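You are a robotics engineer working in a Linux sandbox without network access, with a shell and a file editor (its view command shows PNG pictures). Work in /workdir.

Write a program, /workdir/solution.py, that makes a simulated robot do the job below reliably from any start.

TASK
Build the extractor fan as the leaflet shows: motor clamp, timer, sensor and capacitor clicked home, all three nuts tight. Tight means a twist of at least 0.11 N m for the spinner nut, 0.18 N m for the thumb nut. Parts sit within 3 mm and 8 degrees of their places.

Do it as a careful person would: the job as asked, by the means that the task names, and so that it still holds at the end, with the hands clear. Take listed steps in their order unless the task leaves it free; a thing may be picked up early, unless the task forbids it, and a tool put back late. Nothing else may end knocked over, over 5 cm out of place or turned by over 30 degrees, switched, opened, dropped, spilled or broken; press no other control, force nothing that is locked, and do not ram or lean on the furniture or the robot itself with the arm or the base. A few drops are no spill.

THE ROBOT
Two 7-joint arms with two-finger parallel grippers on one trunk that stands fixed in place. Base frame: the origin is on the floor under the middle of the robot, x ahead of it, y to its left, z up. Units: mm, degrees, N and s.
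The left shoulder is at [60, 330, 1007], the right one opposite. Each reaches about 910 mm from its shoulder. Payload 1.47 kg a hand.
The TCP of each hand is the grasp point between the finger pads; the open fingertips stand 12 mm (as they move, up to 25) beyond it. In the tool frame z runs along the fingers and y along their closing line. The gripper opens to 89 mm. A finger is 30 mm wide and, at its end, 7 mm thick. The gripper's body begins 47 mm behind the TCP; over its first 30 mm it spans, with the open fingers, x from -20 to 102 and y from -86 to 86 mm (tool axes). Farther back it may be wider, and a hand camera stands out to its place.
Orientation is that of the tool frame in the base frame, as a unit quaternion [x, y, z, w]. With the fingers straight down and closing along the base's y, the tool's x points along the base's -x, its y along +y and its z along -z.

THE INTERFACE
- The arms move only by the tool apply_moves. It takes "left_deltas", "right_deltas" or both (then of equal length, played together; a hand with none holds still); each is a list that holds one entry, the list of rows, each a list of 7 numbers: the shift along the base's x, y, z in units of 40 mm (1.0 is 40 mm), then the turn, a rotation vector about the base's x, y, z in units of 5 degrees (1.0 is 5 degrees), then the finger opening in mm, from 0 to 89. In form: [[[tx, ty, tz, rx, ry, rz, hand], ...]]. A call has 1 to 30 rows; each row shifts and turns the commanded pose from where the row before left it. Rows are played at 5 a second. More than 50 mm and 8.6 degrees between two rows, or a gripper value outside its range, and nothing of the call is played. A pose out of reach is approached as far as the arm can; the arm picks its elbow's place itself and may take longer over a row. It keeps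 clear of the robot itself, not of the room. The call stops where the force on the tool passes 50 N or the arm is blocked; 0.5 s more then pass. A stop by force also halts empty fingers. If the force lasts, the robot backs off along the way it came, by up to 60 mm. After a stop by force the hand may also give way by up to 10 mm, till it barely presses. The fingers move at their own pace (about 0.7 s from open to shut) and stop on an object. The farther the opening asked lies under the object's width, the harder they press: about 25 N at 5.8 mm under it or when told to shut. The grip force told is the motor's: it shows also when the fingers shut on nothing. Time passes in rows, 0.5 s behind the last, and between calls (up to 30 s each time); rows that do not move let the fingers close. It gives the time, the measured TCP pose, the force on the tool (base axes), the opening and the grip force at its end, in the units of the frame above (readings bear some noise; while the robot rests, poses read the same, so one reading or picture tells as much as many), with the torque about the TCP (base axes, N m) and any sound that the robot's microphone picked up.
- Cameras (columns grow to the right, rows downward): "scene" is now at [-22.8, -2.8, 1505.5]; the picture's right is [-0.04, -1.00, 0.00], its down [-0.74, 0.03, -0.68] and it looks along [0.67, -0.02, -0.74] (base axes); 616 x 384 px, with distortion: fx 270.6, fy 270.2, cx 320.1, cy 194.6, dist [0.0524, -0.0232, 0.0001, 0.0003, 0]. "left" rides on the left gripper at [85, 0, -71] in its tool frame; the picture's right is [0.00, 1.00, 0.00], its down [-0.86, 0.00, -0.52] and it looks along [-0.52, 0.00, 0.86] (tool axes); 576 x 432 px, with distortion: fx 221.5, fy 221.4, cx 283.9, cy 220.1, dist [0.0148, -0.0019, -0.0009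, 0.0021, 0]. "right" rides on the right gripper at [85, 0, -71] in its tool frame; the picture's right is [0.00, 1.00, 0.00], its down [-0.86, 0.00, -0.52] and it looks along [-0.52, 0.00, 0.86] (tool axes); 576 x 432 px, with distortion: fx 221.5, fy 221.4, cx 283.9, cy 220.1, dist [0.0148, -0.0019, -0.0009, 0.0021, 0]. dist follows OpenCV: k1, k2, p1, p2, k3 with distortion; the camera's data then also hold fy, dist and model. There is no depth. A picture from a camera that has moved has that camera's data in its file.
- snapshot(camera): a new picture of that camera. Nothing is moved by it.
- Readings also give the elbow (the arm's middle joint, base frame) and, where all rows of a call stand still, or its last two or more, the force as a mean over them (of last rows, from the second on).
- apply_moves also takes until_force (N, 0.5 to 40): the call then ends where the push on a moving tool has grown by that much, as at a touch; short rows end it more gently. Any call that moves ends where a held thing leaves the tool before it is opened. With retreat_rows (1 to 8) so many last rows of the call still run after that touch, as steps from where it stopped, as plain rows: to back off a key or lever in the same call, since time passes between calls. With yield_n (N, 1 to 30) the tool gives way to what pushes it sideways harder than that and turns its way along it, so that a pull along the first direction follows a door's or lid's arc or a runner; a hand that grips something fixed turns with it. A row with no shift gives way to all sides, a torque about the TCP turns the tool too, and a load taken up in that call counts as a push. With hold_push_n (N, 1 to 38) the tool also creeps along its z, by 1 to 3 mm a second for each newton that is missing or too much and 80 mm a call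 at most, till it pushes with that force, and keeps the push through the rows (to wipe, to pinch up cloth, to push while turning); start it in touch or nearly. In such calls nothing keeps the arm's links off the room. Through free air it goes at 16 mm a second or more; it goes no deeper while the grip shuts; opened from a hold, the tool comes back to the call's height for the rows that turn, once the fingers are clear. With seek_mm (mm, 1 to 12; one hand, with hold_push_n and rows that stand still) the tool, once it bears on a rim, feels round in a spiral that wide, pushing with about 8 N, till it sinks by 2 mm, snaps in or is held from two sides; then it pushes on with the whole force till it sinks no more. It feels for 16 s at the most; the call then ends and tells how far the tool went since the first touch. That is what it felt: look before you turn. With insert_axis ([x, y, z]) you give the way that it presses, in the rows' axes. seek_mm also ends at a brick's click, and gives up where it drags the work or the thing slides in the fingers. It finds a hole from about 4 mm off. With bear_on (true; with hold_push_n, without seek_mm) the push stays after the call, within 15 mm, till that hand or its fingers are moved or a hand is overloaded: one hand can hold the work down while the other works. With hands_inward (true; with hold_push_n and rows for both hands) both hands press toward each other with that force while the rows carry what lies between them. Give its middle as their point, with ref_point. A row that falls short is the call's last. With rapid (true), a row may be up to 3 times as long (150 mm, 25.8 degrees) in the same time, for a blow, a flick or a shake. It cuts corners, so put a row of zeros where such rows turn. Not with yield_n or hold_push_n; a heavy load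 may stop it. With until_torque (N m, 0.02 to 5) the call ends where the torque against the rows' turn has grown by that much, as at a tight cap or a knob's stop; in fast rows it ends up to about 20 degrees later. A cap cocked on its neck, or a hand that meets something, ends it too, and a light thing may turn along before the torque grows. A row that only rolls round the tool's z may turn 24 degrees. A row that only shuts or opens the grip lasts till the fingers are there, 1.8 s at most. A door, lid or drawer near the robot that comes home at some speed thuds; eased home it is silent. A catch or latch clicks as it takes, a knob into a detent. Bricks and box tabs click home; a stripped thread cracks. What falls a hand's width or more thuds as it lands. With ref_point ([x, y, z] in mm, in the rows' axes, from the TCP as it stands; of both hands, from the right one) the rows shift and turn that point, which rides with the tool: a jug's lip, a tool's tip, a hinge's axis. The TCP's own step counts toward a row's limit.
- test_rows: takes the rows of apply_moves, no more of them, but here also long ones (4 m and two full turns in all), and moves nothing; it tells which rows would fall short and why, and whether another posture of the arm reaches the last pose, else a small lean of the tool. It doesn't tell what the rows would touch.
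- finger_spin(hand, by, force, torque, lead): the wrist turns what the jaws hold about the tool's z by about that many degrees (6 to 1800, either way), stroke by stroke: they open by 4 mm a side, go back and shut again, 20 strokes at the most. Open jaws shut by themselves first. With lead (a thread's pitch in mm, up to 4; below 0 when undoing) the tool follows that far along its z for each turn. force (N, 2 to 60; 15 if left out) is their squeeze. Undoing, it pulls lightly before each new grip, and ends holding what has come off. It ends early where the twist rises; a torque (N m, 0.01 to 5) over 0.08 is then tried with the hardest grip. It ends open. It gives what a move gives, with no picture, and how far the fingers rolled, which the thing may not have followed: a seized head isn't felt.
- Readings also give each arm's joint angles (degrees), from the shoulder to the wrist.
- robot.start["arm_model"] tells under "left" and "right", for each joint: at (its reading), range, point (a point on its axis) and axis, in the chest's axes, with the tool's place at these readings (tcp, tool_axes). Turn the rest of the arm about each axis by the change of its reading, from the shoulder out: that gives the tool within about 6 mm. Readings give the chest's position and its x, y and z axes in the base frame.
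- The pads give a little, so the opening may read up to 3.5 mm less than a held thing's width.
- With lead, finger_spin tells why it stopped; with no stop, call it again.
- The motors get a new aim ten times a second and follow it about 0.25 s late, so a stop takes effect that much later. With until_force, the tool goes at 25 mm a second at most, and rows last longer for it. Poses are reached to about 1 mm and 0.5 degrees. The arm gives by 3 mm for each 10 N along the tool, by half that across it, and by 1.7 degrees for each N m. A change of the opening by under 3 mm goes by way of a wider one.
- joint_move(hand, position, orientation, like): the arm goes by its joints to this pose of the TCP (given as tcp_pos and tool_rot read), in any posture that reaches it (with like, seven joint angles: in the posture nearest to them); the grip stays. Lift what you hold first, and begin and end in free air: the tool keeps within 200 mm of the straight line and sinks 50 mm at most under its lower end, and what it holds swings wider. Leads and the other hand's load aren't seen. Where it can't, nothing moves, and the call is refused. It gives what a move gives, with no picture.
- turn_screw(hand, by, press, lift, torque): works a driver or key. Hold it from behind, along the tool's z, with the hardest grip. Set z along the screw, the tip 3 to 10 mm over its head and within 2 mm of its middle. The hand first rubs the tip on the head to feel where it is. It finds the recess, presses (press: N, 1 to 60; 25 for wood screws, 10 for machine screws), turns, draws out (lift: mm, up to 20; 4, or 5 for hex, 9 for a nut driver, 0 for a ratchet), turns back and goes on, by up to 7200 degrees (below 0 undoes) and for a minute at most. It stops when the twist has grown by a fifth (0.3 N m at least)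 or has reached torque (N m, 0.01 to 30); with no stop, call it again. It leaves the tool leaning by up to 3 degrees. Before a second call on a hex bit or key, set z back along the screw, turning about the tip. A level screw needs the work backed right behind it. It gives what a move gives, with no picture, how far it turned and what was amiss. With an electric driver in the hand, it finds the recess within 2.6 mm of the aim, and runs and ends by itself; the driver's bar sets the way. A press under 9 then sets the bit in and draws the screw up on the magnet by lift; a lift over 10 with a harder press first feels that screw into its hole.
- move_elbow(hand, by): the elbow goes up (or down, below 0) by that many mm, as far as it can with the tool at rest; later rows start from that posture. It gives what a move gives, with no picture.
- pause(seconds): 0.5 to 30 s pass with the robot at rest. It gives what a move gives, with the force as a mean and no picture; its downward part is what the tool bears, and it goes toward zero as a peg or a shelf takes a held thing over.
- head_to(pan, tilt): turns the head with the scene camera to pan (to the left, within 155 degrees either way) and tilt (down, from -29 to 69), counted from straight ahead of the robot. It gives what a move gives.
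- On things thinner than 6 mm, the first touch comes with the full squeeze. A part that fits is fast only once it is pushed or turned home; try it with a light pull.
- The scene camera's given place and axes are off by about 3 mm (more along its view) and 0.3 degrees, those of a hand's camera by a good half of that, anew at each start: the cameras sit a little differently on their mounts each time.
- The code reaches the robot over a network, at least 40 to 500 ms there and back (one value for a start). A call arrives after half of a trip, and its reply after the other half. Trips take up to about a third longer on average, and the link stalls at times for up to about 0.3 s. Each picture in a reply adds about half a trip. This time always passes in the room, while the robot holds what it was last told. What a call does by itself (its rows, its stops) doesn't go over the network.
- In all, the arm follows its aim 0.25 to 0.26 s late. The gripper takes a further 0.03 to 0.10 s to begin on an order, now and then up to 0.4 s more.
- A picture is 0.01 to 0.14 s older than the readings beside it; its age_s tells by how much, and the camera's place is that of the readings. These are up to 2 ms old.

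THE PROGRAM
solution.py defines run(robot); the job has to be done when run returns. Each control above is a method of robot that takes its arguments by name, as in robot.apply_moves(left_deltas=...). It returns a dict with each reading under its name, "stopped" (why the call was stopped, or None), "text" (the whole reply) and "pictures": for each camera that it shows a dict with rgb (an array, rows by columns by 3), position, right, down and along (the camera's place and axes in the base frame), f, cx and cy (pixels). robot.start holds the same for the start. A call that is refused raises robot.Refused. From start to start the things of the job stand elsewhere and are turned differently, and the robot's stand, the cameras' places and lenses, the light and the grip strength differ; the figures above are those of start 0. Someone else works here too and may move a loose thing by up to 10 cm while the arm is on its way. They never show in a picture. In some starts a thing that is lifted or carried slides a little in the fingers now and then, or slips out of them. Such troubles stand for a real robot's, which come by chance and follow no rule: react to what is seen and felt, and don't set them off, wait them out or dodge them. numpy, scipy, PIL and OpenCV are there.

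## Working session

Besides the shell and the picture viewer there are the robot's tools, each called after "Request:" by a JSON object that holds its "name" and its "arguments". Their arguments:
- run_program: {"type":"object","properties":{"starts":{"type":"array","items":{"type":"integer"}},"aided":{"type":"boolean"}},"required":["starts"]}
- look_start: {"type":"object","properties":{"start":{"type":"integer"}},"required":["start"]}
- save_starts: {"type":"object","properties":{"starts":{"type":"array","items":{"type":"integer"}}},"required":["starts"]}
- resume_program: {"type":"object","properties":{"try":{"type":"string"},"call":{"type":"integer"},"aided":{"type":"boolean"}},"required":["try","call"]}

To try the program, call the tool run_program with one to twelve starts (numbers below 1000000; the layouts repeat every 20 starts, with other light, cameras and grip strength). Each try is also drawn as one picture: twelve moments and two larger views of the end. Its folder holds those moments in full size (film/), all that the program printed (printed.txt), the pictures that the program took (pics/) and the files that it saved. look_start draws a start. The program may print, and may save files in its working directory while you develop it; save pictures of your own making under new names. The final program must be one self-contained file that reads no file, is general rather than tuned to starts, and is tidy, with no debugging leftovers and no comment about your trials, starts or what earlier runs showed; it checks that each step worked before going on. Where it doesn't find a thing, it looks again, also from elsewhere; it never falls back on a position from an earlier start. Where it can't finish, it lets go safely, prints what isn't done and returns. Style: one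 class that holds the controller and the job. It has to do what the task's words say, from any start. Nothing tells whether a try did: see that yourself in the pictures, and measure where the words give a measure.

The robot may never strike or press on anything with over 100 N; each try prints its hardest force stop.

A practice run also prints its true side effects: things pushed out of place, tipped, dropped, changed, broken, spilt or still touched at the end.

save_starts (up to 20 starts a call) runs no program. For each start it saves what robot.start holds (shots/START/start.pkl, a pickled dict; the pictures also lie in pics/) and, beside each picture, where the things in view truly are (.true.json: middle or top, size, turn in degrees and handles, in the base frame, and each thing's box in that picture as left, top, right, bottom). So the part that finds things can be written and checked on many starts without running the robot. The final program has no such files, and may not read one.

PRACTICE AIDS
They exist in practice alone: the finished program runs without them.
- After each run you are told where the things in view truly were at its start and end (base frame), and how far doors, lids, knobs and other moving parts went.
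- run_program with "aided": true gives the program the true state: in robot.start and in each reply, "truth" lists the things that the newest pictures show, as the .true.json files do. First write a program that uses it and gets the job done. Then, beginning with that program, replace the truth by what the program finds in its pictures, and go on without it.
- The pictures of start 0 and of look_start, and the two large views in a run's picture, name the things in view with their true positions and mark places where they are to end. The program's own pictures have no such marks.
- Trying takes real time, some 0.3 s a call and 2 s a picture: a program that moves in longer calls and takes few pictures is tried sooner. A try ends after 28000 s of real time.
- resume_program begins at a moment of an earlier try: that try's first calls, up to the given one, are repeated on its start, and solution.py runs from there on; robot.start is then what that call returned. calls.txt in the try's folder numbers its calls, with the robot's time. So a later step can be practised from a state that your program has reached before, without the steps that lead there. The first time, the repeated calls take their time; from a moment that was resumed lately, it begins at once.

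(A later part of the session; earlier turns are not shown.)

Request:
{"name": "run_program", "arguments": {"starts": [20,21,23,24,25,28,30,31,33,35,37,39], "aided": true}}

```text
start 20: the program ran to its end; ended at 37 s after 19 calls; force stops 0; side effects: none; picture: runs/010_start20/film.png
truly, at the start (base frame, mm): fan housing middle [685.0, -146.0, 787.0], turned -92.0 degrees; fan motor middle [564.0, 22.0, 770.0], turned 174.0 degrees; impeller middle [749.0, 49.0, 751.0], turned 121.0 degrees; duct ring middle [731.0, 285.0, 775.0], turned -156.0 degrees; fan grille middle [811.0, -381.0, 751.0], turned 92.0 degrees; motor clamp middle [602.0, 184.0, 753.0], turned 175.0 degrees; timer module middle [644.0, -434.0, 758.0], turned 10.0 degrees; humidity sensor middle [539.0, -197.0, 758.0], turned 43.0 degrees; capacitor middle [779.0, -529.0, 760.0], turned 155.0 degrees; spinner nut middle [730.0, 139.0, 748.0], turned 78.0 degrees; thumb nut middle [594.0, -308.0, 748.0], turned -153.0 degrees; thumb nut middle [694.0, -335.0, 748.0], turned 65.0 degrees
truly, at the end (base frame, mm): fan housing middle [685.0, -146.0, 787.0], turned -92.0 degrees; fan motor middle [564.0, 22.0, 770.0], turned 174.0 degrees; impeller middle [749.0, 49.0, 751.0], turned 121.0 degrees; duct ring middle [731.0, 285.0, 775.0], turned -156.0 degrees; fan grille middle [811.0, -381.0, 751.0], turned 92.0 degrees; motor clamp middle [602.0, 184.0, 753.0], turned 175.0 degrees; timer module middle [644.0, -434.0, 758.0], turned 10.0 degrees; humidity sensor middle [539.0, -197.0, 758.0], turned 43.0 degrees; capacitor middle [779.0, -529.0, 760.0], turned 155.0 degrees; spinner nut middle [730.0, 139.0, 748.0], turned 78.0 degrees; thumb nut middle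 [594.0, -308.0, 748.0], turned -153.0 degrees; thumb nut middle [694.0, -335.0, 748.0], turned 65.0 degrees
[ 4.22618262e-01 -5.17558102e-17 -9.06307787e-01]
s1 t 10.9 p [594.6, 260.8, 1072.4] yaw 179.88 tilt [  0.1 -25.1] F [0.0, 0.3, 1.1] M [0.0, -0.01, 0.03] o 88.8 0.1 q [8, -7, 0, 116, -5, 46, 11] stop None {}
s2 t 14.7 p [598.9, 207.6, 959.5] yaw -90.16 tilt [ 0.2 -0.1] F [-0.3, 0.3, 0.0] M [-0.01, -0.02, 0.01] o 88.8 0.0 q [12, 16, 0, 98, 0, 66, 103] stop None {}
s3 t 17.9 p [598.6, 78.8, 899.6] yaw -179.89 tilt [-0.   0.1] F [0.2, -0.4, -0.2] M [0.02, -0.02, 0.0] o 49.9 0.2 q [13, 28, 15, 91, -8, 62, 30] stop None {}
elbow t 19.0 p [598.6, 78.7, 899.7] yaw -179.77 tilt [-0.   0.1] F [0.0, 0.1, 0.5] M [0.01, 0.02, 0.0] o 49.9 0.0 q [13, 28, 15, 91, -8, 62, 30] stop None {'left hand out of reach, approached as far as the arm can': 'row 1'}
[234.7, 276.1, 1240.1]
[ 4.22618262e-01 -5.17558102e-17 -9.06307787e-01]
s1 t 25.6 p [593.5, -329.6, 1068.4] yaw -179.88 tilt [ -0.1 -24.7] F [0.4, -0.1, -0.5] M [-0.02, -0.03, 0.02] o 88.9 0.1 q [31, -9, -29, 118, -7, 46, 5] stop None {}
s2 t 29.3 p [600.4, -265.0, 960.2] yaw 90.00 tilt [-0.2 -0.1] F [0.2, -0.6, 0.0] M [0.03, 0.01, 0.0] o 88.9 0.0 q [34, 17, -31, 100, 9, 66, 91] stop None {}
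s3 t 32.5 p [599.8, -98.7, 899.7] yaw 179.77 tilt [-0.  -0.1] F [0.9, 0.5, 0.7] M [0.02, 0.04, -0.01] o 49.9 0.0 q [32, 26, -11, 94, 6, 61, 20] stop None {}
elbow t 33.6 p [599.8, -98.8, 899.7] yaw 179.66 tilt [-0.  -0.1] F [0.0, -0.9, 0.3] M [0.01, -0.01, -0.02] o 49.9 0.0 q [32, 26, -11, 94, 6, 60, 20] stop None {'right hand out of reach, approached as far as the arm can': 'row 1'}
[213.3, -244.4, 1249.2]

start 21: the program ran to its end; ended at 37 s after 19 calls; force stops 0; side effects: none; picture: runs/010_start21/film.png
truly, at the start (base frame, mm): fan housing middle [652.0, -156.0, 787.0], turned -4.0 degrees; fan motor middle [486.0, -101.0, 770.0], turned -99.0 degrees; impeller middle [501.0, 12.0, 751.0], turned 79.0 degrees; duct ring middle [551.0, 192.0, 775.0], turned 145.0 degrees; fan grille middle [689.0, -429.0, 751.0], turned -37.0 degrees; motor clamp middle [631.0, 57.0, 753.0], turned 130.0 degrees; timer module middle [442.0, -488.0, 758.0], turned 95.0 degrees; humidity sensor middle [560.0, -639.0, 758.0], turned 61.0 degrees; capacitor middle [460.0, -356.0, 760.0], turned 175.0 degrees; spinner nut middle [442.0, 114.0, 748.0], turned 8.0 degrees; thumb nut middle [521.0, -344.0, 748.0], turned -130.0 degrees; thumb nut middle [496.0, -610.0, 748.0], turned -84.0 degrees
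truly, at the end (base frame, mm): fan housing middle [652.0, -156.0, 787.0], turned -4.0 degrees; fan motor middle [486.0, -101.0, 770.0], turned -99.0 degrees; impeller middle [501.0, 12.0, 751.0], turned 79.0 degrees; duct ring middle [551.0, 192.0, 775.0], turned 145.0 degrees; fan grille middle [689.0, -429.0, 751.0], turned -37.0 degrees; motor clamp middle [631.0, 57.0, 753.0], turned 130.0 degrees; timer module middle [442.0, -488.0, 758.0], turned 95.0 degrees; humidity sensor middle [560.0, -639.0, 758.0], turned 61.0 degrees; capacitor middle [460.0, -356.0, 760.0], turned 175.0 degrees; spinner nut middle [442.0, 114.0, 748.0], turned 8.0 degrees; thumb nut middle [521.0, -344.0, 748.0], turned -130.0 degrees; thumb nut middle [496.0, -610.0, 748.0], turned -84.0 degrees
[ 4.22618262e-01 -5.17558102e-17 -9.06307787e-01]
s1 t 10.9 p [592.5, 260.5, 1071.8] yaw -179.88 tilt [ -0.2 -25.1] F [0.1, 0.3, 0.0] M [-0.05, 0.01, -0.01] o 88.9 0.0 q [-10, -8, 17, 116, -1, 46, 9] stop None {}
s2 t 14.7 p [602.0, 208.8, 960.7] yaw -90.00 tilt [-0.1 -0.1] F [0.0, 0.5, 0.6] M [-0.04, 0.01, 0.0] o 88.9 0.1 q [-5, 18, 21, 97, -7, 67, 107] stop None {}
s3 t 17.9 p [600.2, 77.9, 899.9] yaw 179.77 tilt [0.  0.1] F [-0.8, -0.4, -0.1] M [0.0, 0.04, 0.02] o 50.0 0.1 q [-2, 32, 35, 90, -20, 64, 37] stop None {}
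elbow t 19.1 p [600.0, 78.2, 900.0] yaw 179.89 tilt [0.  0.1] F [-0.4, 0.3, 0.0] M [0.01, 0.01, -0.03] o 50.0 0.0 q [5, 30, 25, 91, -14, 63, 33] stop None {'left hand out of reach, approached as far as the arm can': 'row 1'}
[246.9, 290.7, 1238.5]
[ 4.22618262e-01 -5.17558102e-17 -9.06307787e-01]
s1 t 25.8 p [594.2, -331.0, 1070.5] yaw -179.88 tilt [ -0.1 -25. ] F [-0.6, -0.7, -0.2] M [-0.04, -0.02, 0.0] o 88.7 0.0 q [36, -9, -34, 117, -8, 46, 6] stop None {}
s2 t 29.6 p [601.3, -264.7, 959.8] yaw 90.16 tilt [-0.2  0.2] F [-0.2, -0.1, -0.2] M [0.02, 0.01, -0.03] o 88.7 0.1 q [38, 18, -35, 99, 11, 67, 89] stop None {}
s3 t 32.7 p [601.4, -98.8, 899.9] yaw 179.89 tilt [0.1 0.1] F [0.0, 0.3, -0.8] M [-0.03, 0.05, -0.07] o 49.9 0.2 q [35, 27, -14, 93, 8, 61, 18] stop None {}
elbow t 33.8 p [600.9, -99.1, 899.9] yaw 179.89 tilt [0.1 0.1] F [-0.3, -0.1, -0.1] M [-0.02, 0.0, 0.02] o 49.9 0.1 q [35, 27, -14, 93, 8, 61, 18] stop None {'right hand out of reach, approached as far as the arm can': 'row 1'}
[212.4, -239.0, 1244.6]

start 23: the program ran to its end; ended at 34 s after 19 calls; force stops 0; side effects: none; picture: runs/010_start23/film.png
truly, at the start (base frame, mm): fan housing middle [631.0, -143.0, 787.0], turned 85.0 degrees; fan motor middle [499.0, 25.0, 770.0], turned 20.0 degrees; impeller middle [741.0, 112.0, 751.0], turned 131.0 degrees; duct ring middle [696.0, 337.0, 775.0], turned -66.0 degrees; fan grille middle [607.0, -404.0, 751.0], turned 106.0 degrees; motor clamp middle [574.0, 346.0, 753.0], turned -100.0 degrees; timer module middle [846.0, -385.0, 758.0], turned 38.0 degrees; humidity sensor middle [522.0, -529.0, 758.0], turned -136.0 degrees; capacitor middle [814.0, -498.0, 760.0], turned -127.0 degrees; spinner nut middle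 [591.0, 19.0, 748.0], turned -107.0 degrees; thumb nut middle [516.0, -234.0, 748.0], turned 83.0 degrees; thumb nut middle [730.0, -310.0, 748.0], turned 12.0 degrees
truly, at the end (base frame, mm): fan housing middle [631.0, -143.0, 787.0], turned 85.0 degrees; fan motor middle [499.0, 25.0, 770.0], turned 20.0 degrees; impeller middle [741.0, 112.0, 751.0], turned 131.0 degrees; duct ring middle [696.0, 337.0, 775.0], turned -66.0 degrees; fan grille middle [607.0, -404.0, 751.0], turned 106.0 degrees; motor clamp middle [574.0, 346.0, 753.0], turned -100.0 degrees; timer module middle [846.0, -385.0, 758.0], turned 38.0 degrees; humidity sensor middle [522.0, -529.0, 758.0], turned -136.0 degrees; capacitor middle [814.0, -498.0, 760.0], turned -127.0 degrees; spinner nut middle [591.0, 19.0, 748.0], turned -107.0 degrees; thumb nut middle [516.0, -234.0, 748.0], turned 83.0 degrees; thumb nut middle [730.0, -310.0, 748.0], turned 12.0 degrees
[ 4.22618262e-01 -5.17558102e-17 -9.06307787e-01]
s1 t 9.3 p [594.2, 260.2, 1069.1] yaw 179.77 tilt [ -0.1 -24.8] F [-0.5, 0.6, 0.1] M [-0.02, -0.04, -0.03] o 88.9 0.0 q [1, -7, 8, 116, -4, 46, 10] stop None {}
s2 t 13.0 p [599.6, 208.8, 959.8] yaw -90.08 tilt [ 0.2 -0.3] F [0.1, 0.1, -0.2] M [0.02, -0.01, -0.01] o 88.9 0.0 q [6, 16, 7, 98, -2, 66, 104] stop None {}
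s3 t 16.1 p [599.9, 77.9, 899.1] yaw 179.77 tilt [-0.1  0. ] F [0.7, -0.5, -0.1] M [-0.01, -0.01, 0.01] o 50.1 0.0 q [8, 29, 21, 91, -12, 62, 32] stop None {}
elbow t 17.0 p [600.0, 78.1, 899.2] yaw 179.89 tilt [-0.1  0. ] F [1.0, -0.2, 0.0] M [-0.05, 0.03, 0.01] o 50.1 0.1 q [8, 29, 21, 91, -11, 62, 32] stop None {'left hand out of reach, approached as far as the arm can': 'row 1'}
[239.2, 282.2, 1239.3]
[ 4.22618262e-01 -5.17558102e-17 -9.06307787e-01]
s1 t 23.6 p [594.7, -329.5, 1070.3] yaw -179.88 tilt [  0. -25.] F [-0.3, 0.1, 0.7] M [0.02, -0.03, -0.02] o 88.7 0.1 q [33, -9, -31, 117, -7, 46, 5] stop None {}
s2 t 27.3 p [599.7, -264.1, 959.3] yaw 90.16 tilt [ 0.1 -0.1] F [0.6, -0.5, -0.7] M [0.01, -0.02, 0.01] o 88.7 0.1 q [35, 17, -32, 100, 10, 66, 90] stop None {}
s3 t 30.4 p [599.8, -99.3, 898.8] yaw 180.00 tilt [0.1 0.3] F [0.0, 0.1, -0.4] M [0.01, -0.03, 0.02] o 49.9 0.1 q [33, 26, -12, 93, 6, 61, 19] stop None {}
elbow t 31.4 p [599.8, -99.4, 899.0] yaw 179.89 tilt [0.1 0.2] F [0.2, -0.7, -0.5] M [-0.01, -0.03, 0.0] o 49.9 0.1 q [33, 26, -12, 93, 6, 61, 19] stop None {'right hand out of reach, approached as far as the arm can': 'row 1'}
[213.9, -243.7, 1247.3]

start 24: the program ran to its end; ended at 39 s after 19 calls; force stops 0; side effects: none; picture: runs/010_start24/film.png
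truly, at the start (base frame, mm): fan housing middle [657.0, -18.0, 787.0], turned 165.0 degrees; fan motor middle [584.0, 127.0, 770.0], turned -92.0 degrees; impeller middle [694.0, 194.0, 751.0], turned 64.0 degrees; duct ring middle [599.0, 420.0, 775.0], turned -173.0 degrees; fan grille middle [671.0, -247.0, 751.0], turned -67.0 degrees; motor clamp middle [533.0, 248.0, 753.0], turned -110.0 degrees; timer module middle [459.0, 43.0, 758.0], turned 56.0 degrees; humidity sensor middle [468.0, -73.0, 758.0], turned -133.0 degrees; capacitor middle [483.0, -182.0, 760.0], turned -166.0 degrees; spinner nut middle [849.0, 251.0, 748.0], turned 133.0 degrees; thumb nut middle [521.0, -319.0, 748.0], turned 109.0 degrees; thumb nut middle [521.0, -236.0, 748.0], turned 180.0 degrees
truly, at the end (base frame, mm): fan housing middle [657.0, -18.0, 787.0], turned 165.0 degrees; fan motor middle [584.0, 127.0, 770.0], turned -92.0 degrees; impeller middle [694.0, 194.0, 751.0], turned 64.0 degrees; duct ring middle [599.0, 420.0, 775.0], turned -173.0 degrees; fan grille middle [671.0, -247.0, 751.0], turned -67.0 degrees; motor clamp middle [533.0, 248.0, 753.0], turned -110.0 degrees; timer module middle [459.0, 43.0, 758.0], turned 56.0 degrees; humidity sensor middle [468.0, -73.0, 758.0], turned -133.0 degrees; capacitor middle [483.0, -182.0, 760.0], turned -166.0 degrees; spinner nut middle [849.0, 251.0, 748.0], turned 133.0 degrees; thumb nut middle [521.0, -319.0, 748.0], turned 109.0 degrees; thumb nut middle [521.0, -236.0, 748.0], turned 180.0 degrees
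[ 4.22618262e-01 -5.17558102e-17 -9.06307787e-01]
s1 t 10.0 p [595.7, 260.7, 1069.5] yaw -180.00 tilt [  0.  -24.8] F [0.6, -0.3, -0.2] M [-0.02, 0.02, 0.0] o 88.5 0.1 q [44, -8, -33, 116, -11, 46, 16] stop None {}
s2 t 14.2 p [600.0, 208.5, 959.7] yaw -89.84 tilt [-0.2 -0.3] F [0.1, 0.1, -0.4] M [0.0, -0.01, 0.01] o 88.5 0.0 q [44, 19, -36, 98, 12, 67, 94] stop None {}
s3 t 17.8 p [600.7, 77.9, 899.5] yaw 180.00 tilt [-0.1 -0.1] F [-0.6, -0.1, 0.7] M [-0.02, -0.01, 0.01] o 49.9 0.0 q [38, 28, -16, 91, 9, 62, 20] stop None {}
elbow t 19.2 p [600.7, 78.0, 899.4] yaw -179.89 tilt [-0.1 -0.1] F [-0.5, 0.2, -0.2] M [-0.02, -0.01, -0.02] o 49.9 0.1 q [38, 28, -16, 91, 9, 62, 20] stop None {'left hand out of reach, approached as far as the arm can': 'row 1'}
[213.9, 226.2, 1240.7]
[ 4.22618262e-01 -5.17558102e-17 -9.06307787e-01]
s1 t 26.2 p [595.2, -330.6, 1070.3] yaw -179.65 tilt [  0.2 -24.8] F [0.2, -0.1, 0.7] M [0.0, 0.01, 0.01] o 89.0 0.0 q [3, -8, -3, 117, 0, 46, 0] stop None {}
s2 t 30.3 p [600.0, -264.4, 958.7] yaw 90.00 tilt [-0.3  0. ] F [-0.3, 1.4, 1.0] M [0.04, -0.02, 0.01] o 89.0 0.0 q [8, 15, -1, 100, 0, 66, 97] stop None {}
s3 t 33.9 p [601.0, -99.1, 898.7] yaw -179.89 tilt [0.1 0.1] F [0.2, -0.3, 0.5] M [0.02, 0.0, -0.03] o 49.9 0.0 q [11, 27, 15, 93, -8, 61, 28] stop None {}
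elbow t 35.4 p [600.9, -99.1, 898.7] yaw 180.00 tilt [0.1 0.1] F [-0.3, -0.2, 0.7] M [-0.02, -0.02, -0.03] o 49.9 0.1 q [11, 27, 15, 93, -8, 61, 28] stop None {'right hand out of reach, approached as far as the arm can': 'row 1'}
[233.0, -286.3, 1243.9]

start 25: the program ran to its end; ended at 36 s after 19 calls; force stops 0; side effects: none; picture: runs/010_start25/film.png
truly, at the start (base frame, mm): fan housing middle [667.0, -162.0, 787.0], turned 1.0 degrees; fan motor middle [468.0, -35.0, 770.0], turned -2.0 degrees; impeller middle [698.0, 81.0, 751.0], turned -113.0 degrees; duct ring middle [700.0, 267.0, 775.0], turned -42.0 degrees; fan grille middle [492.0, -424.0, 751.0], turned 167.0 degrees; motor clamp middle [565.0, 172.0, 753.0], turned 154.0 degrees; timer module middle [854.0, -467.0, 758.0], turned 13.0 degrees; humidity sensor middle [653.0, -379.0, 758.0], turned 24.0 degrees; capacitor middle [475.0, -201.0, 760.0], turned -115.0 degrees; spinner nut middle [587.0, 284.0, 748.0], turned 121.0 degrees; thumb nut middle [663.0, -274.0, 748.0], turned 116.0 degrees; thumb nut middle [791.0, -317.0, 748.0], turned 118.0 degrees
truly, at the end (base frame, mm): fan housing middle [667.0, -162.0, 787.0], turned 1.0 degrees; fan motor middle [468.0, -35.0, 770.0], turned -2.0 degrees; impeller middle [698.0, 81.0, 751.0], turned -113.0 degrees; duct ring middle [700.0, 267.0, 775.0], turned -42.0 degrees; fan grille middle [492.0, -424.0, 751.0], turned 167.0 degrees; motor clamp middle [565.0, 172.0, 753.0], turned 154.0 degrees; timer module middle [854.0, -467.0, 758.0], turned 13.0 degrees; humidity sensor middle [653.0, -379.0, 758.0], turned 24.0 degrees; capacitor middle [475.0, -201.0, 760.0], turned -115.0 degrees; spinner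 nut middle [587.0, 284.0, 748.0], turned 121.0 degrees; thumb nut middle [663.0, -274.0, 748.0], turned 116.0 degrees; thumb nut middle [791.0, -317.0, 748.0], turned 118.0 degrees
[ 4.22618262e-01 -5.17558102e-17 -9.06307787e-01]
s1 t 9.3 p [594.0, 260.2, 1069.0] yaw 180.00 tilt [  0.1 -25. ] F [-0.6, 0.3, 0.3] M [-0.01, -0.02, 0.01] o 88.5 0.0 q [18, -7, -9, 116, -7, 46, 13] stop None {}
s2 t 13.0 p [600.3, 209.5, 959.0] yaw -89.92 tilt [ 0.  -0.2] F [0.1, 0.6, -0.4] M [0.01, -0.02, -0.01] o 88.5 0.1 q [20, 16, -9, 98, 3, 66, 101] stop None {}
s3 t 16.1 p [600.3, 79.2, 899.3] yaw 179.77 tilt [-0.1  0.2] F [-0.4, -0.3, 0.3] M [0.0, 0.01, -0.03] o 49.8 0.0 q [19, 28, 7, 91, -4, 62, 27] stop None {}
elbow t 17.3 p [600.4, 79.5, 899.2] yaw 179.89 tilt [-0.1  0.2] F [-0.1, -0.2, -0.3] M [0.02, -0.02, 0.01] o 49.8 0.0 q [19, 28, 7, 91, -4, 62, 27] stop None {'left hand out of reach, approached as far as the arm can': 'row 1'}
[227.6, 266.4, 1240.4]
[ 4.22618262e-01 -5.17558102e-17 -9.06307787e-01]
s1 t 24.6 p [594.0, -329.7, 1069.4] yaw -179.88 tilt [  0.1 -25. ] F [0.0, -0.1, 0.6] M [-0.01, 0.0, 0.02] o 88.8 0.1 q [13, -8, -12, 118, -2, 45, 2] stop None {}
s2 t 28.3 p [599.7, -264.1, 959.9] yaw 89.84 tilt [ 0.2 -0.1] F [-0.2, -0.9, -0.5] M [-0.02, -0.02, 0.0] o 88.8 0.1 q [16, 14, -10, 100, 3, 65, 95] stop None {}
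s3 t 31.4 p [600.1, -98.9, 899.1] yaw -180.00 tilt [0. 0.] F [0.4, 1.0, 0.1] M [0.0, -0.01, -0.03] o 49.8 0.0 q [20, 26, 4, 94, -2, 60, 24] stop None {}
elbow t 32.5 p [600.0, -99.1, 899.2] yaw 179.89 tilt [0. 0.] F [-0.2, -0.1, -0.4] M [-0.01, 0.01, 0.0] o 49.8 0.0 q [20, 26, 4, 94, -2, 60, 25] stop None {'right hand out of reach, approached as far as the arm can': 'row 1'}
[225.0, -264.3, 1247.1]

start 28: the program ran to its end; ended at 37 s after 19 calls; force stops 0; side effects: none; picture: runs/010_start28/film.png
truly, at the start (base frame, mm): fan housing middle [603.0, 11.0, 787.0], turned 35.0 degrees; fan motor middle [575.0, 244.0, 770.0], turned 160.0 degrees; impeller middle [666.0, 222.0, 751.0], turned 2.0 degrees; duct ring middle [731.0, 407.0, 775.0], turned 2.0 degrees; fan grille middle [762.0, -257.0, 751.0], turned -21.0 degrees; motor clamp middle [542.0, 369.0, 753.0], turned 99.0 degrees; timer module middle [822.0, -80.0, 758.0], turned 132.0 degrees; humidity sensor middle [808.0, -393.0, 758.0], turned 38.0 degrees; capacitor middle [568.0, -228.0, 760.0], turned -69.0 degrees; spinner nut middle [501.0, 190.0, 748.0], turned -82.0 degrees; thumb nut middle [589.0, -433.0, 748.0], turned 170.0 degrees; thumb nut middle [507.0, -201.0, 748.0], turned 179.0 degrees
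truly, at the end (base frame, mm): fan housing middle [603.0, 11.0, 787.0], turned 35.0 degrees; fan motor middle [575.0, 244.0, 770.0], turned 160.0 degrees; impeller middle [666.0, 222.0, 751.0], turned 2.0 degrees; duct ring middle [731.0, 407.0, 775.0], turned 2.0 degrees; fan grille middle [762.0, -257.0, 751.0], turned -21.0 degrees; motor clamp middle [542.0, 369.0, 753.0], turned 99.0 degrees; timer module middle [822.0, -80.0, 758.0], turned 132.0 degrees; humidity sensor middle [808.0, -393.0, 758.0], turned 38.0 degrees; capacitor middle [568.0, -228.0, 760.0], turned -69.0 degrees; spinner nut middle [501.0, 190.0, 748.0], turned -82.0 degrees; thumb nut middle [589.0, -433.0, 748.0], turned 170.0 degrees; thumb nut middle [507.0, -201.0, 748.0], turned 179.0 degrees
[ 4.22618262e-01 -5.17558102e-17 -9.06307787e-01]
s1 t 10.1 p [596.2, 259.5, 1070.9] yaw -180.00 tilt [  0.2 -24.8] F [0.3, -0.7, 0.6] M [-0.01, -0.01, 0.02] o 88.5 0.2 q [46, -8, -35, 116, -12, 47, 16] stop None {}
s2 t 13.9 p [599.9, 207.9, 960.2] yaw -89.84 tilt [ 0.3 -0.2] F [0.1, 0.3, 0.2] M [0.02, 0.01, 0.04] o 88.5 0.0 q [46, 20, -39, 97, 13, 67, 94] stop None {}
s3 t 17.1 p [599.9, 79.5, 899.0] yaw -179.89 tilt [-0.   0.2] F [0.3, -1.0, 0.6] M [0.03, -0.02, 0.04] o 50.0 0.0 q [39, 29, -18, 91, 10, 62, 19] stop None {}
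elbow t 18.1 p [599.8, 79.5, 899.2] yaw -179.77 tilt [-0.   0.2] F [-0.2, 0.1, 0.6] M [0.0, -0.02, -0.02] o 50.0 0.1 q [40, 29, -18, 91, 10, 62, 19] stop None {'left hand out of reach, approached as far as the arm can': 'row 1'}
[213.4, 227.6, 1240.4]
[ 4.22618262e-01 -5.17558102e-17 -9.06307787e-01]
s1 t 26.2 p [593.9, -332.7, 1070.6] yaw -179.88 tilt [  0.1 -24.8] F [0.3, -0.6, 1.3] M [-0.01, -0.01, 0.02] o 88.9 0.0 q [-3, -8, 2, 117, 1, 46, -1] stop None {}
s2 t 30.0 p [600.3, -265.1, 959.2] yaw 90.00 tilt [0.  0.2] F [-0.2, 0.4, 0.2] M [-0.02, 0.03, -0.02] o 88.9 0.0 q [2, 15, 5, 100, -1, 66, 98] stop None {}
s3 t 33.1 p [600.5, -101.2, 897.8] yaw 179.89 tilt [ 0.1 -0. ] F [0.4, -0.4, -0.3] M [0.02, 0.0, 0.02] o 50.0 0.1 q [5, 28, 22, 94, -11, 61, 30] stop None {}
elbow t 34.1 p [600.3, -101.3, 897.7] yaw 179.89 tilt [ 0.1 -0. ] F [0.6, 0.5, 0.4] M [-0.02, 0.0, 0.0] o 50.0 0.1 q [5, 27, 22, 94, -11, 61, 30] stop None {'right hand out of reach, approached as far as the arm can': 'row 1'}
[235.4, -297.4, 1243.5]

start 30: the program ran to its end; ended at 38 s after 19 calls; force stops 0; side effects: none; picture: runs/010_start30/film.png
truly, at the start (base frame, mm): fan housing middle [670.0, -72.0, 787.0], turned -80.0 degrees; fan motor middle [822.0, 77.0, 770.0], turned 19.0 degrees; impeller middle [600.0, 127.0, 751.0], turned 173.0 degrees; duct ring middle [926.0, 258.0, 775.0], turned 107.0 degrees; fan grille middle [762.0, -301.0, 751.0], turned 85.0 degrees; motor clamp middle [621.0, 421.0, 753.0], turned 20.0 degrees; timer module middle [495.0, -97.0, 758.0], turned -46.0 degrees; humidity sensor middle [574.0, -272.0, 758.0], turned -123.0 degrees; capacitor middle [517.0, -363.0, 760.0], turned -114.0 degrees; spinner nut middle [606.0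, 252.0, 748.0], turned 39.0 degrees; thumb nut middle [654.0, -395.0, 748.0], turned -167.0 degrees; thumb nut middle [576.0, -362.0, 748.0], turned 142.0 degrees
truly, at the end (base frame, mm): fan housing middle [670.0, -72.0, 787.0], turned -80.0 degrees; fan motor middle [822.0, 77.0, 770.0], turned 19.0 degrees; impeller middle [600.0, 127.0, 751.0], turned 173.0 degrees; duct ring middle [926.0, 258.0, 775.0], turned 107.0 degrees; fan grille middle [762.0, -301.0, 751.0], turned 85.0 degrees; motor clamp middle [621.0, 421.0, 753.0], turned 20.0 degrees; timer module middle [495.0, -97.0, 758.0], turned -46.0 degrees; humidity sensor middle [574.0, -272.0, 758.0], turned -123.0 degrees; capacitor middle [517.0, -363.0, 760.0], turned -114.0 degrees; spinner nut middle [606.0, 252.0, 748.0], turned 39.0 degrees; thumb nut middle [654.0, -395.0, 748.0], turned -167.0 degrees; thumb nut middle [576.0, -362.0, 748.0], turned 142.0 degrees
[ 4.22618262e-01 -5.17558102e-17 -9.06307787e-01]
s1 t 9.6 p [594.8, 260.0, 1071.5] yaw -180.00 tilt [ -0.2 -24.7] F [-0.1, 0.3, -0.7] M [0.01, 0.01, 0.01] o 88.8 0.1 q [31, -7, -21, 116, -8, 47, 14] stop None {}
s2 t 13.6 p [599.3, 207.7, 959.6] yaw -89.84 tilt [ 0.1 -0.2] F [0.2, -0.5, 0.1] M [-0.01, -0.01, 0.02] o 88.8 0.1 q [35, 17, -25, 98, 8, 66, 98] stop None {}
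s3 t 16.9 p [599.9, 77.7, 899.7] yaw -180.00 tilt [0.  0.1] F [-0.3, 0.6, 0.0] M [-0.06, -0.02, -0.02] o 50.3 0.0 q [30, 28, -7, 91, 4, 62, 23] stop None {}
elbow t 18.1 p [599.8, 77.8, 899.8] yaw -179.89 tilt [0. 0.] F [-0.2, -0.5, 0.3] M [-0.01, 0.01, 0.01] o 50.3 0.1 q [30, 28, -7, 91, 4, 62, 23] stop None {'left hand out of reach, approached as far as the arm can': 'row 1'}
[219.4, 241.4, 1240.5]
[ 4.22618262e-01 -5.17558102e-17 -9.06307787e-01]
s1 t 25.6 p [596.1, -328.3, 1071.0] yaw -179.88 tilt [  0. -25.] F [1.1, 0.7, -0.1] M [0.0, -0.01, -0.03] o 88.9 0.1 q [3, -7, -2, 117, 0, 46, 0] stop None {}
s2 t 29.5 p [600.0, -263.5, 959.8] yaw 90.08 tilt [-0.2 -0. ] F [-0.6, -1.2, 0.3] M [0.0, -0.02, -0.01] o 88.9 0.2 q [7, 14, 0, 100, 0, 66, 97] stop None {}
s3 t 32.8 p [601.5, -97.6, 898.6] yaw 179.89 tilt [0.1 0.1] F [-0.2, -1.0, -0.2] M [0.01, 0.0, -0.01] o 50.1 0.0 q [11, 27, 15, 93, -8, 61, 28] stop None {}
elbow t 34.1 p [601.6, -97.7, 898.5] yaw 179.89 tilt [0.1 0.2] F [0.0, 0.0, -0.3] M [0.0, 0.0, 0.01] o 50.1 0.1 q [11, 27, 15, 93, -8, 61, 28] stop None {'right hand out of reach, approached as far as the arm can': 'row 1'}
[234.8, -283.7, 1245.2]

start 31: the program ran to its end; ended at 37 s after 19 calls; force stops 0; side effects: none; picture: runs/010_start31/film.png
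truly, at the start (base frame, mm): fan housing middle [647.0, -156.0, 787.0], turned 117.0 degrees; fan motor middle [458.0, -248.0, 770.0], turned 40.0 degrees; impeller middle [724.0, 41.0, 751.0], turned -172.0 degrees; duct ring middle [710.0, 278.0, 775.0], turned -138.0 degrees; fan grille middle [695.0, -404.0, 751.0], turned 17.0 degrees; motor clamp middle [484.0, 79.0, 753.0], turned 136.0 degrees; timer module middle [567.0, -365.0, 758.0], turned 138.0 degrees; humidity sensor middle [474.0, -100.0, 758.0], turned 149.0 degrees; capacitor middle [436.0, -376.0, 760.0], turned 145.0 degrees; spinner nut middle [467.0, 155.0, 748.0], turned -39.0 degrees; thumb nut middle [527.0, -477.0, 748.0], turned -90.0 degrees; thumb nut middle [856.0, -469.0, 748.0], turned 26.0 degrees
truly, at the end (base frame, mm): fan housing middle [647.0, -156.0, 787.0], turned 117.0 degrees; fan motor middle [458.0, -248.0, 770.0], turned 40.0 degrees; impeller middle [724.0, 41.0, 751.0], turned -172.0 degrees; duct ring middle [710.0, 278.0, 775.0], turned -138.0 degrees; fan grille middle [695.0, -404.0, 751.0], turned 17.0 degrees; motor clamp middle [484.0, 79.0, 753.0], turned 136.0 degrees; timer module middle [567.0, -365.0, 758.0], turned 138.0 degrees; humidity sensor middle [474.0, -100.0, 758.0], turned 149.0 degrees; capacitor middle [436.0, -376.0, 760.0], turned 145.0 degrees; spinner nut middle [467.0, 155.0, 748.0], turned -39.0 degrees; thumb nut middle [527.0, -477.0, 748.0], turned -90.0 degrees; thumb nut middle [856.0, -469.0, 748.0], turned 26.0 degrees
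[ 4.22618262e-01 -5.17558102e-17 -9.06307787e-01]
s1 t 9.7 p [594.0, 260.8, 1070.9] yaw 179.88 tilt [  0.1 -25.1] F [0.0, 0.4, -0.4] M [0.0, 0.03, -0.06] o 88.9 0.1 q [10, -7, -1, 116, -5, 46, 11] stop None {}
s2 t 13.6 p [600.0, 209.0, 960.0] yaw -90.16 tilt [ 0.1 -0.2] F [0.6, 0.1, -0.3] M [-0.04, 0.0, -0.01] o 88.9 0.0 q [14, 16, -1, 98, 0, 66, 102] stop None {}
s3 t 16.9 p [599.9, 78.7, 899.3] yaw -179.89 tilt [ 0.  -0.2] F [0.2, -0.3, 0.4] M [0.02, -0.04, 0.0] o 49.9 0.0 q [14, 28, 14, 92, -7, 61, 30] stop None {}
elbow t 18.1 p [599.8, 79.0, 899.5] yaw -179.77 tilt [ 0.  -0.3] F [1.0, 0.1, -0.1] M [0.01, -0.02, -0.01] o 49.9 0.0 q [14, 28, 14, 92, -7, 61, 30] stop None {'left hand out of reach, approached as far as the arm can': 'row 1'}
[234.0, 274.2, 1242.6]
[ 4.22618262e-01 -5.17558102e-17 -9.06307787e-01]
s1 t 25.7 p [594.1, -330.0, 1070.2] yaw 179.88 tilt [ -0.1 -24.7] F [0.2, 0.1, 0.4] M [0.01, -0.02, -0.02] o 88.9 0.1 q [34, -9, -32, 117, -8, 46, 6] stop None {}
s2 t 29.8 p [599.7, -263.6, 960.0] yaw 89.84 tilt [-0.  -0.2] F [0.3, -0.6, -0.1] M [-0.03, -0.05, 0.01] o 88.9 0.0 q [37, 17, -34, 100, 10, 66, 90] stop None {}
s3 t 33.1 p [600.5, -98.7, 899.2] yaw 179.77 tilt [-0.  -0.1] F [0.8, -0.1, -0.1] M [0.01, -0.03, 0.01] o 49.8 0.0 q [34, 27, -13, 94, 7, 61, 19] stop None {}
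elbow t 34.4 p [600.4, -98.8, 899.3] yaw -179.77 tilt [ 0.  -0.1] F [-0.8, 0.3, -1.0] M [0.03, -0.02, -0.01] o 49.8 0.1 q [34, 26, -13, 94, 7, 61, 19] stop None {'right hand out of reach, approached as far as the arm can': 'row 1'}
[215.0, -242.0, 1245.6]

start 33: the program ran to its end; ended at 38 s after 19 calls; force stops 0; side effects: none; picture: runs/010_start33/film.png
truly, at the start (base frame, mm): fan housing middle [497.0, 13.0, 787.0], turned 100.0 degrees; fan motor middle [738.0, 44.0, 770.0], turned -75.0 degrees; impeller middle [666.0, -80.0, 751.0], turned 70.0 degrees; duct ring middle [667.0, 331.0, 775.0], turned 88.0 degrees; fan grille middle [693.0, -250.0, 751.0], turned 67.0 degrees; motor clamp middle [474.0, 194.0, 753.0], turned -116.0 degrees; timer module middle [457.0, -308.0, 758.0], turned -126.0 degrees; humidity sensor middle [784.0, -502.0, 758.0], turned -134.0 degrees; capacitor middle [465.0, -150.0, 760.0], turned -66.0 degrees; spinner nut middle [624.0, 59.0, 748.0], turned 82.0 degrees; thumb nut middle [650.0, -406.0, 748.0], turned -10.0 degrees; thumb nut middle [521.0, -389.0, 748.0], turned -29.0 degrees
truly, at the end (base frame, mm): fan housing middle [497.0, 13.0, 787.0], turned 100.0 degrees; fan motor middle [738.0, 44.0, 770.0], turned -75.0 degrees; impeller middle [666.0, -80.0, 751.0], turned 70.0 degrees; duct ring middle [667.0, 331.0, 775.0], turned 88.0 degrees; fan grille middle [693.0, -250.0, 751.0], turned 67.0 degrees; motor clamp middle [474.0, 194.0, 753.0], turned -116.0 degrees; timer module middle [457.0, -308.0, 758.0], turned -126.0 degrees; humidity sensor middle [784.0, -502.0, 758.0], turned -134.0 degrees; capacitor middle [465.0, -150.0, 760.0], turned -66.0 degrees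; spinner nut middle [624.0, 59.0, 748.0], turned 82.0 degrees; thumb nut middle [650.0, -406.0, 748.0], turned -10.0 degrees; thumb nut middle [521.0, -389.0, 748.0], turned -29.0 degrees
[ 4.22618262e-01 -5.17558102e-17 -9.06307787e-01]
s1 t 9.7 p [594.4, 259.3, 1069.8] yaw 179.77 tilt [ -0.1 -25.1] F [-0.4, 0.2, 0.2] M [0.02, 0.0, -0.01] o 88.8 0.0 q [25, -7, -15, 116, -8, 46, 13] stop None {}
s2 t 13.7 p [600.2, 208.5, 959.6] yaw -89.92 tilt [-0.1 -0.1] F [0.7, -0.5, -0.1] M [0.01, 0.0, 0.02] o 88.8 0.1 q [29, 17, -18, 97, 6, 66, 99] stop None {}
s3 t 17.1 p [600.0, 77.0, 898.9] yaw -179.77 tilt [-0.1 -0.1] F [0.6, -0.1, 0.1] M [-0.01, -0.05, 0.01] o 50.0 0.0 q [26, 28, -1, 91, 1, 61, 25] stop None {}
elbow t 18.4 p [600.0, 77.1, 899.1] yaw -179.77 tilt [-0.1 -0.1] F [0.2, 0.7, -0.4] M [-0.01, 0.02, -0.05] o 50.0 0.0 q [26, 28, -1, 91, 1, 61, 25] stop None {'left hand out of reach, approached as far as the arm can': 'row 1'}
[225.9, 252.4, 1240.9]
[ 4.22618262e-01 -5.17558102e-17 -9.06307787e-01]
s1 t 25.3 p [595.1, -329.6, 1072.3] yaw -179.88 tilt [  0. -25.] F [0.1, -0.1, -1.0] M [0.02, -0.04, 0.01] o 88.6 0.1 q [13, -8, -12, 117, -2, 46, 2] stop None {}
s2 t 29.3 p [599.8, -264.3, 959.4] yaw 89.84 tilt [-0.2 -0.2] F [0.4, 0.2, 0.1] M [0.0, 0.0, 0.02] o 88.6 0.0 q [16, 14, -10, 100, 2, 65, 95] stop None {}
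s3 t 32.6 p [600.2, -99.1, 899.4] yaw -179.77 tilt [-0.1  0.2] F [0.0, 0.0, -0.1] M [0.01, -0.01, 0.0] o 49.8 0.1 q [19, 26, 5, 93, -2, 61, 24] stop None {}
elbow t 33.9 p [600.2, -99.3, 899.4] yaw -179.89 tilt [-0.1  0.2] F [0.3, 0.1, -0.5] M [-0.02, 0.02, 0.0] o 49.8 0.1 q [19, 26, 4, 93, -2, 61, 24] stop None {'right hand out of reach, approached as far as the arm can': 'row 1'}
[224.6, -270.5, 1244.9]

start 35: the program ran to its end; ended at 41 s after 19 calls; force stops 0; side effects: none; picture: runs/010_start35/film.png
truly, at the start (base frame, mm): fan housing middle [649.0, -25.0, 787.0], turned 90.0 degrees; fan motor middle [482.0, -273.0, 770.0], turned 2.0 degrees; impeller middle [480.0, -59.0, 751.0], turned 31.0 degrees; duct ring middle [758.0, 295.0, 775.0], turned -106.0 degrees; fan grille middle [690.0, -297.0, 751.0], turned -152.0 degrees; motor clamp middle [481.0, 252.0, 753.0], turned 74.0 degrees; timer module middle [493.0, -167.0, 758.0], turned -86.0 degrees; humidity sensor middle [501.0, -363.0, 758.0], turned 115.0 degrees; capacitor middle [527.0, -492.0, 760.0], turned -17.0 degrees; spinner nut middle [769.0, 180.0, 748.0], turned -43.0 degrees; thumb nut middle [631.0, -424.0, 748.0], turned 176.0 degrees; thumb nut middle [734.0, -177.0, 748.0], turned 35.0 degrees
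truly, at the end (base frame, mm): fan housing middle [649.0, -25.0, 787.0], turned 90.0 degrees; fan motor middle [482.0, -273.0, 770.0], turned 2.0 degrees; impeller middle [480.0, -59.0, 751.0], turned 31.0 degrees; duct ring middle [758.0, 295.0, 775.0], turned -106.0 degrees; fan grille middle [690.0, -297.0, 751.0], turned -152.0 degrees; motor clamp middle [481.0, 252.0, 753.0], turned 74.0 degrees; timer module middle [493.0, -167.0, 758.0], turned -86.0 degrees; humidity sensor middle [501.0, -363.0, 758.0], turned 115.0 degrees; capacitor middle [527.0, -492.0, 760.0], turned -17.0 degrees; spinner nut middle [769.0, 180.0, 748.0], turned -43.0 degrees; thumb nut middle [631.0, -424.0, 748.0], turned 176.0 degrees; thumb nut middle [734.0, -177.0, 748.0], turned 35.0 degrees
[ 4.22618262e-01 -5.17558102e-17 -9.06307787e-01]
s1 t 10.4 p [595.5, 260.7, 1070.7] yaw 179.77 tilt [ -0.3 -25. ] F [0.1, -0.2, 0.5] M [0.01, -0.01, -0.02] o 88.7 0.1 q [18, -7, -9, 116, -6, 46, 12] stop None {}
s2 t 14.8 p [600.0, 208.9, 959.6] yaw -90.16 tilt [-0.  -0.2] F [0.2, 0.2, -0.6] M [0.01, 0.01, 0.03] o 88.7 0.0 q [20, 16, -9, 98, 3, 66, 101] stop None {}
s3 t 18.5 p [601.7, 80.6, 899.0] yaw 179.89 tilt [-0.  -0.1] F [0.2, -0.5, -0.1] M [0.0, 0.0, -0.03] o 50.1 0.1 q [19, 28, 7, 91, -4, 61, 27] stop None {}
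elbow t 20.2 p [601.8, 80.8, 899.3] yaw 180.00 tilt [-0.1 -0.1] F [0.3, 0.4, 0.3] M [0.04, 0.0, 0.02] o 50.1 0.0 q [19, 28, 7, 91, -4, 61, 27] stop None {'left hand out of reach, approached as far as the arm can': 'row 1'}
[230.4, 262.3, 1240.9]
[ 4.22618262e-01 -5.17558102e-17 -9.06307787e-01]
s1 t 28.0 p [597.3, -329.3, 1070.8] yaw -179.88 tilt [  0.  -25.2] F [0.2, 0.0, 0.8] M [-0.01, 0.0, 0.0] o 88.9 0.1 q [34, -9, -32, 117, -7, 46, 5] stop None {}
s2 t 32.4 p [602.0, -263.4, 959.8] yaw 90.08 tilt [-0.1 -0.1] F [0.8, -0.9, -0.3] M [0.02, 0.0, 0.01] o 88.9 0.1 q [37, 17, -34, 99, 11, 66, 90] stop None {}
s3 t 36.1 p [598.8, -96.1, 900.1] yaw -180.00 tilt [-0.1  0. ] F [0.1, -0.1, 0.1] M [-0.02, 0.03, -0.01] o 49.8 0.0 q [35, 26, -14, 93, 7, 61, 19] stop None {}
elbow t 37.7 p [598.8, -96.3, 900.3] yaw 179.89 tilt [0. 0.] F [0.9, 0.6, 0.1] M [0.04, 0.0, 0.03] o 49.8 0.0 q [35, 26, -14, 94, 7, 61, 19] stop None {'right hand out of reach, approached as far as the arm can': 'row 1'}
[210.9, -238.9, 1244.3]

start 37: the program ran to its end; ended at 36 s after 19 calls; force stops 0; side effects: none; picture: runs/010_start37/film.png
truly, at the start (base frame, mm): fan housing middle [624.0, -97.0, 787.0], turned -86.0 degrees; fan motor middle [502.0, 162.0, 770.0], turned -81.0 degrees; impeller middle [478.0, -25.0, 751.0], turned 99.0 degrees; duct ring middle [710.0, 127.0, 775.0], turned -33.0 degrees; fan grille middle [506.0, -401.0, 751.0], turned -94.0 degrees; motor clamp middle [518.0, 81.0, 753.0], turned -107.0 degrees; timer module middle [759.0, -106.0, 758.0], turned -161.0 degrees; humidity sensor middle [545.0, -292.0, 758.0], turned 162.0 degrees; capacitor middle [698.0, -335.0, 760.0], turned -62.0 degrees; spinner nut middle [507.0, 277.0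, 748.0], turned -17.0 degrees; thumb nut middle [484.0, -177.0, 748.0], turned 38.0 degrees; thumb nut middle [617.0, -449.0, 748.0], turned 12.0 degrees
truly, at the end (base frame, mm): fan housing middle [624.0, -97.0, 787.0], turned -86.0 degrees; fan motor middle [502.0, 162.0, 770.0], turned -81.0 degrees; impeller middle [478.0, -25.0, 751.0], turned 99.0 degrees; duct ring middle [710.0, 127.0, 775.0], turned -33.0 degrees; fan grille middle [506.0, -401.0, 751.0], turned -94.0 degrees; motor clamp middle [518.0, 81.0, 753.0], turned -107.0 degrees; timer module middle [759.0, -106.0, 758.0], turned -161.0 degrees; humidity sensor middle [545.0, -292.0, 758.0], turned 162.0 degrees; capacitor middle [698.0, -335.0, 760.0], turned -62.0 degrees; spinner nut middle [507.0, 277.0, 748.0], turned -17.0 degrees; thumb nut middle [484.0, -177.0, 748.0], turned 38.0 degrees; thumb nut middle [617.0, -449.0, 748.0], turned 12.0 degrees
[ 4.22618262e-01 -5.17558102e-17 -9.06307787e-01]
s1 t 9.5 p [593.3, 259.1, 1070.6] yaw 179.77 tilt [  0.1 -25. ] F [-0.5, -0.3, 0.2] M [-0.01, 0.02, -0.04] o 88.8 0.1 q [16, -7, -7, 116, -6, 46, 12] stop None {}
s2 t 13.3 p [600.0, 208.6, 959.1] yaw -90.00 tilt [ 0.2 -0.1] F [-0.3, 0.6, 0.5] M [-0.01, -0.03, 0.03] o 88.8 0.1 q [19, 16, -7, 98, 2, 66, 101] stop None {}
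s3 t 16.5 p [600.8, 77.7, 900.1] yaw -179.89 tilt [-0.1 -0.1] F [-0.3, 0.4, 0.5] M [-0.01, 0.0, 0.01] o 50.1 0.1 q [18, 28, 8, 91, -4, 61, 28] stop None {}
elbow t 17.5 p [600.7, 77.9, 900.2] yaw -179.77 tilt [-0.1 -0.1] F [-0.1, -0.3, -0.5] M [-0.02, -0.01, 0.0] o 50.1 0.1 q [18, 28, 8, 91, -4, 61, 28] stop None {'left hand out of reach, approached as far as the arm can': 'row 1'}
[231.3, 268.7, 1242.5]
[ 4.22618262e-01 -5.17558102e-17 -9.06307787e-01]
s1 t 24.1 p [594.0, -329.4, 1069.6] yaw -180.00 tilt [  0. -25.] F [-0.5, -0.2, 1.2] M [-0.03, 0.0, -0.01] o 89.0 0.1 q [3, -8, -2, 118, 0, 45, 0] stop None {}
s2 t 27.9 p [599.5, -264.3, 959.4] yaw 90.00 tilt [0. 0.] F [-0.7, -0.6, -0.3] M [0.0, 0.0, 0.01] o 89.0 0.1 q [7, 14, 0, 100, 0, 65, 97] stop None {}
s3 t 31.1 p [599.4, -99.3, 898.5] yaw 179.89 tilt [ 0.1 -0.2] F [-0.4, -0.6, -0.1] M [0.02, 0.01, 0.02] o 50.1 0.0 q [11, 26, 15, 94, -8, 60, 28] stop None {}
elbow t 32.1 p [599.5, -99.5, 898.9] yaw 179.77 tilt [ 0.1 -0.2] F [0.7, 0.8, 0.2] M [0.02, 0.0, 0.02] o 50.1 0.1 q [11, 26, 15, 94, -8, 60, 28] stop None {'right hand out of reach, approached as far as the arm can': 'row 1'}
[229.8, -285.1, 1246.9]

start 39: the program ran to its end; ended at 36 s after 19 calls; force stops 0; side effects: none; picture: runs/010_start39/film.png
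truly, at the start (base frame, mm): fan housing middle [702.0, -110.0, 787.0], turned -78.0 degrees; fan motor middle [643.0, 101.0, 770.0], turned 6.0 degrees; impeller middle [748.0, 138.0, 751.0], turned -19.0 degrees; duct ring middle [754.0, 300.0, 775.0], turned 94.0 degrees; fan grille middle [653.0, -334.0, 751.0], turned -76.0 degrees; motor clamp middle [546.0, 26.0, 753.0], turned -155.0 degrees; timer module middle [539.0, -570.0, 758.0], turned 142.0 degrees; humidity sensor middle [552.0, -162.0, 758.0], turned 12.0 degrees; capacitor middle [480.0, -78.0, 760.0], turned 16.0 degrees; spinner nut middle [537.0, 357.0, 748.0], turned -64.0 degrees; thumb nut middle [506.0, -441.0, 748.0], turned 86.0 degrees; thumb nut middle [534.0, -263.0, 748.0], turned -152.0 degrees
truly, at the end (base frame, mm): fan housing middle [702.0, -110.0, 787.0], turned -78.0 degrees; fan motor middle [643.0, 101.0, 770.0], turned 6.0 degrees; impeller middle [748.0, 138.0, 751.0], turned -19.0 degrees; duct ring middle [754.0, 300.0, 775.0], turned 94.0 degrees; fan grille middle [653.0, -334.0, 751.0], turned -76.0 degrees; motor clamp middle [546.0, 26.0, 753.0], turned -155.0 degrees; timer module middle [539.0, -570.0, 758.0], turned 142.0 degrees; humidity sensor middle [552.0, -162.0, 758.0], turned 12.0 degrees; capacitor middle [480.0, -78.0, 760.0], turned 16.0 degrees; spinner nut middle [537.0, 357.0, 748.0], turned -64.0 degrees; thumb nut middle [506.0, -441.0, 748.0], turned 86.0 degrees; thumb nut middle [534.0, -263.0, 748.0], turned -152.0 degrees
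[ 4.22618262e-01 -5.17558102e-17 -9.06307787e-01]
s1 t 9.2 p [595.7, 260.9, 1069.3] yaw -180.00 tilt [  0.  -25.1] F [0.2, 1.3, 0.0] M [-0.01, 0.02, -0.01] o 88.8 0.1 q [0, -7, 8, 116, -4, 45, 10] stop None {}
s2 t 12.9 p [601.3, 209.3, 960.2] yaw -90.16 tilt [-0.2  0. ] F [-0.6, -0.1, 0.4] M [-0.01, -0.02, -0.01] o 88.8 0.1 q [6, 17, 8, 97, -2, 66, 104] stop None {}
s3 t 16.0 p [600.5, 78.0, 898.8] yaw -179.89 tilt [0.1 0.1] F [-1.0, -0.2, -0.1] M [0.0, -0.02, 0.04] o 49.9 0.1 q [8, 30, 22, 90, -12, 62, 32] stop None {}
elbow t 16.9 p [600.6, 78.3, 898.9] yaw -179.77 tilt [-0.   0.1] F [0.0, 0.8, 0.3] M [-0.05, 0.03, -0.02] o 49.9 0.1 q [8, 30, 22, 91, -12, 62, 32] stop None {'left hand out of reach, approached as far as the arm can': 'row 1'}
[243.0, 288.4, 1238.6]
[ 4.22618262e-01 -5.17558102e-17 -9.06307787e-01]
s1 t 24.3 p [595.6, -329.3, 1069.8] yaw -179.88 tilt [  0.1 -24.8] F [-0.5, 0.6, -0.2] M [-0.03, 0.0, 0.02] o 88.9 0.1 q [31, -8, -30, 117, -6, 46, 4] stop None {}
s2 t 28.0 p [601.1, -264.6, 960.3] yaw 89.84 tilt [-0.3 -0.2] F [-0.2, -0.5, 0.5] M [-0.03, 0.02, 0.03] o 88.9 0.1 q [34, 17, -31, 100, 9, 66, 91] stop None {}
s3 t 31.1 p [600.9, -99.2, 899.2] yaw -180.00 tilt [-0.1  0.1] F [-0.1, 1.1, -0.5] M [-0.02, 0.03, 0.0] o 49.9 0.0 q [32, 26, -11, 93, 6, 61, 20] stop None {}
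elbow t 32.1 p [601.2, -99.6, 899.2] yaw 179.89 tilt [-0.1  0.1] F [0.6, -0.1, 0.4] M [-0.01, 0.0, -0.02] o 49.9 0.1 q [32, 26, -11, 93, 6, 61, 20] stop None {'right hand out of reach, approached as far as the arm can': 'row 1'}
[216.5, -242.7, 1244.3]
```

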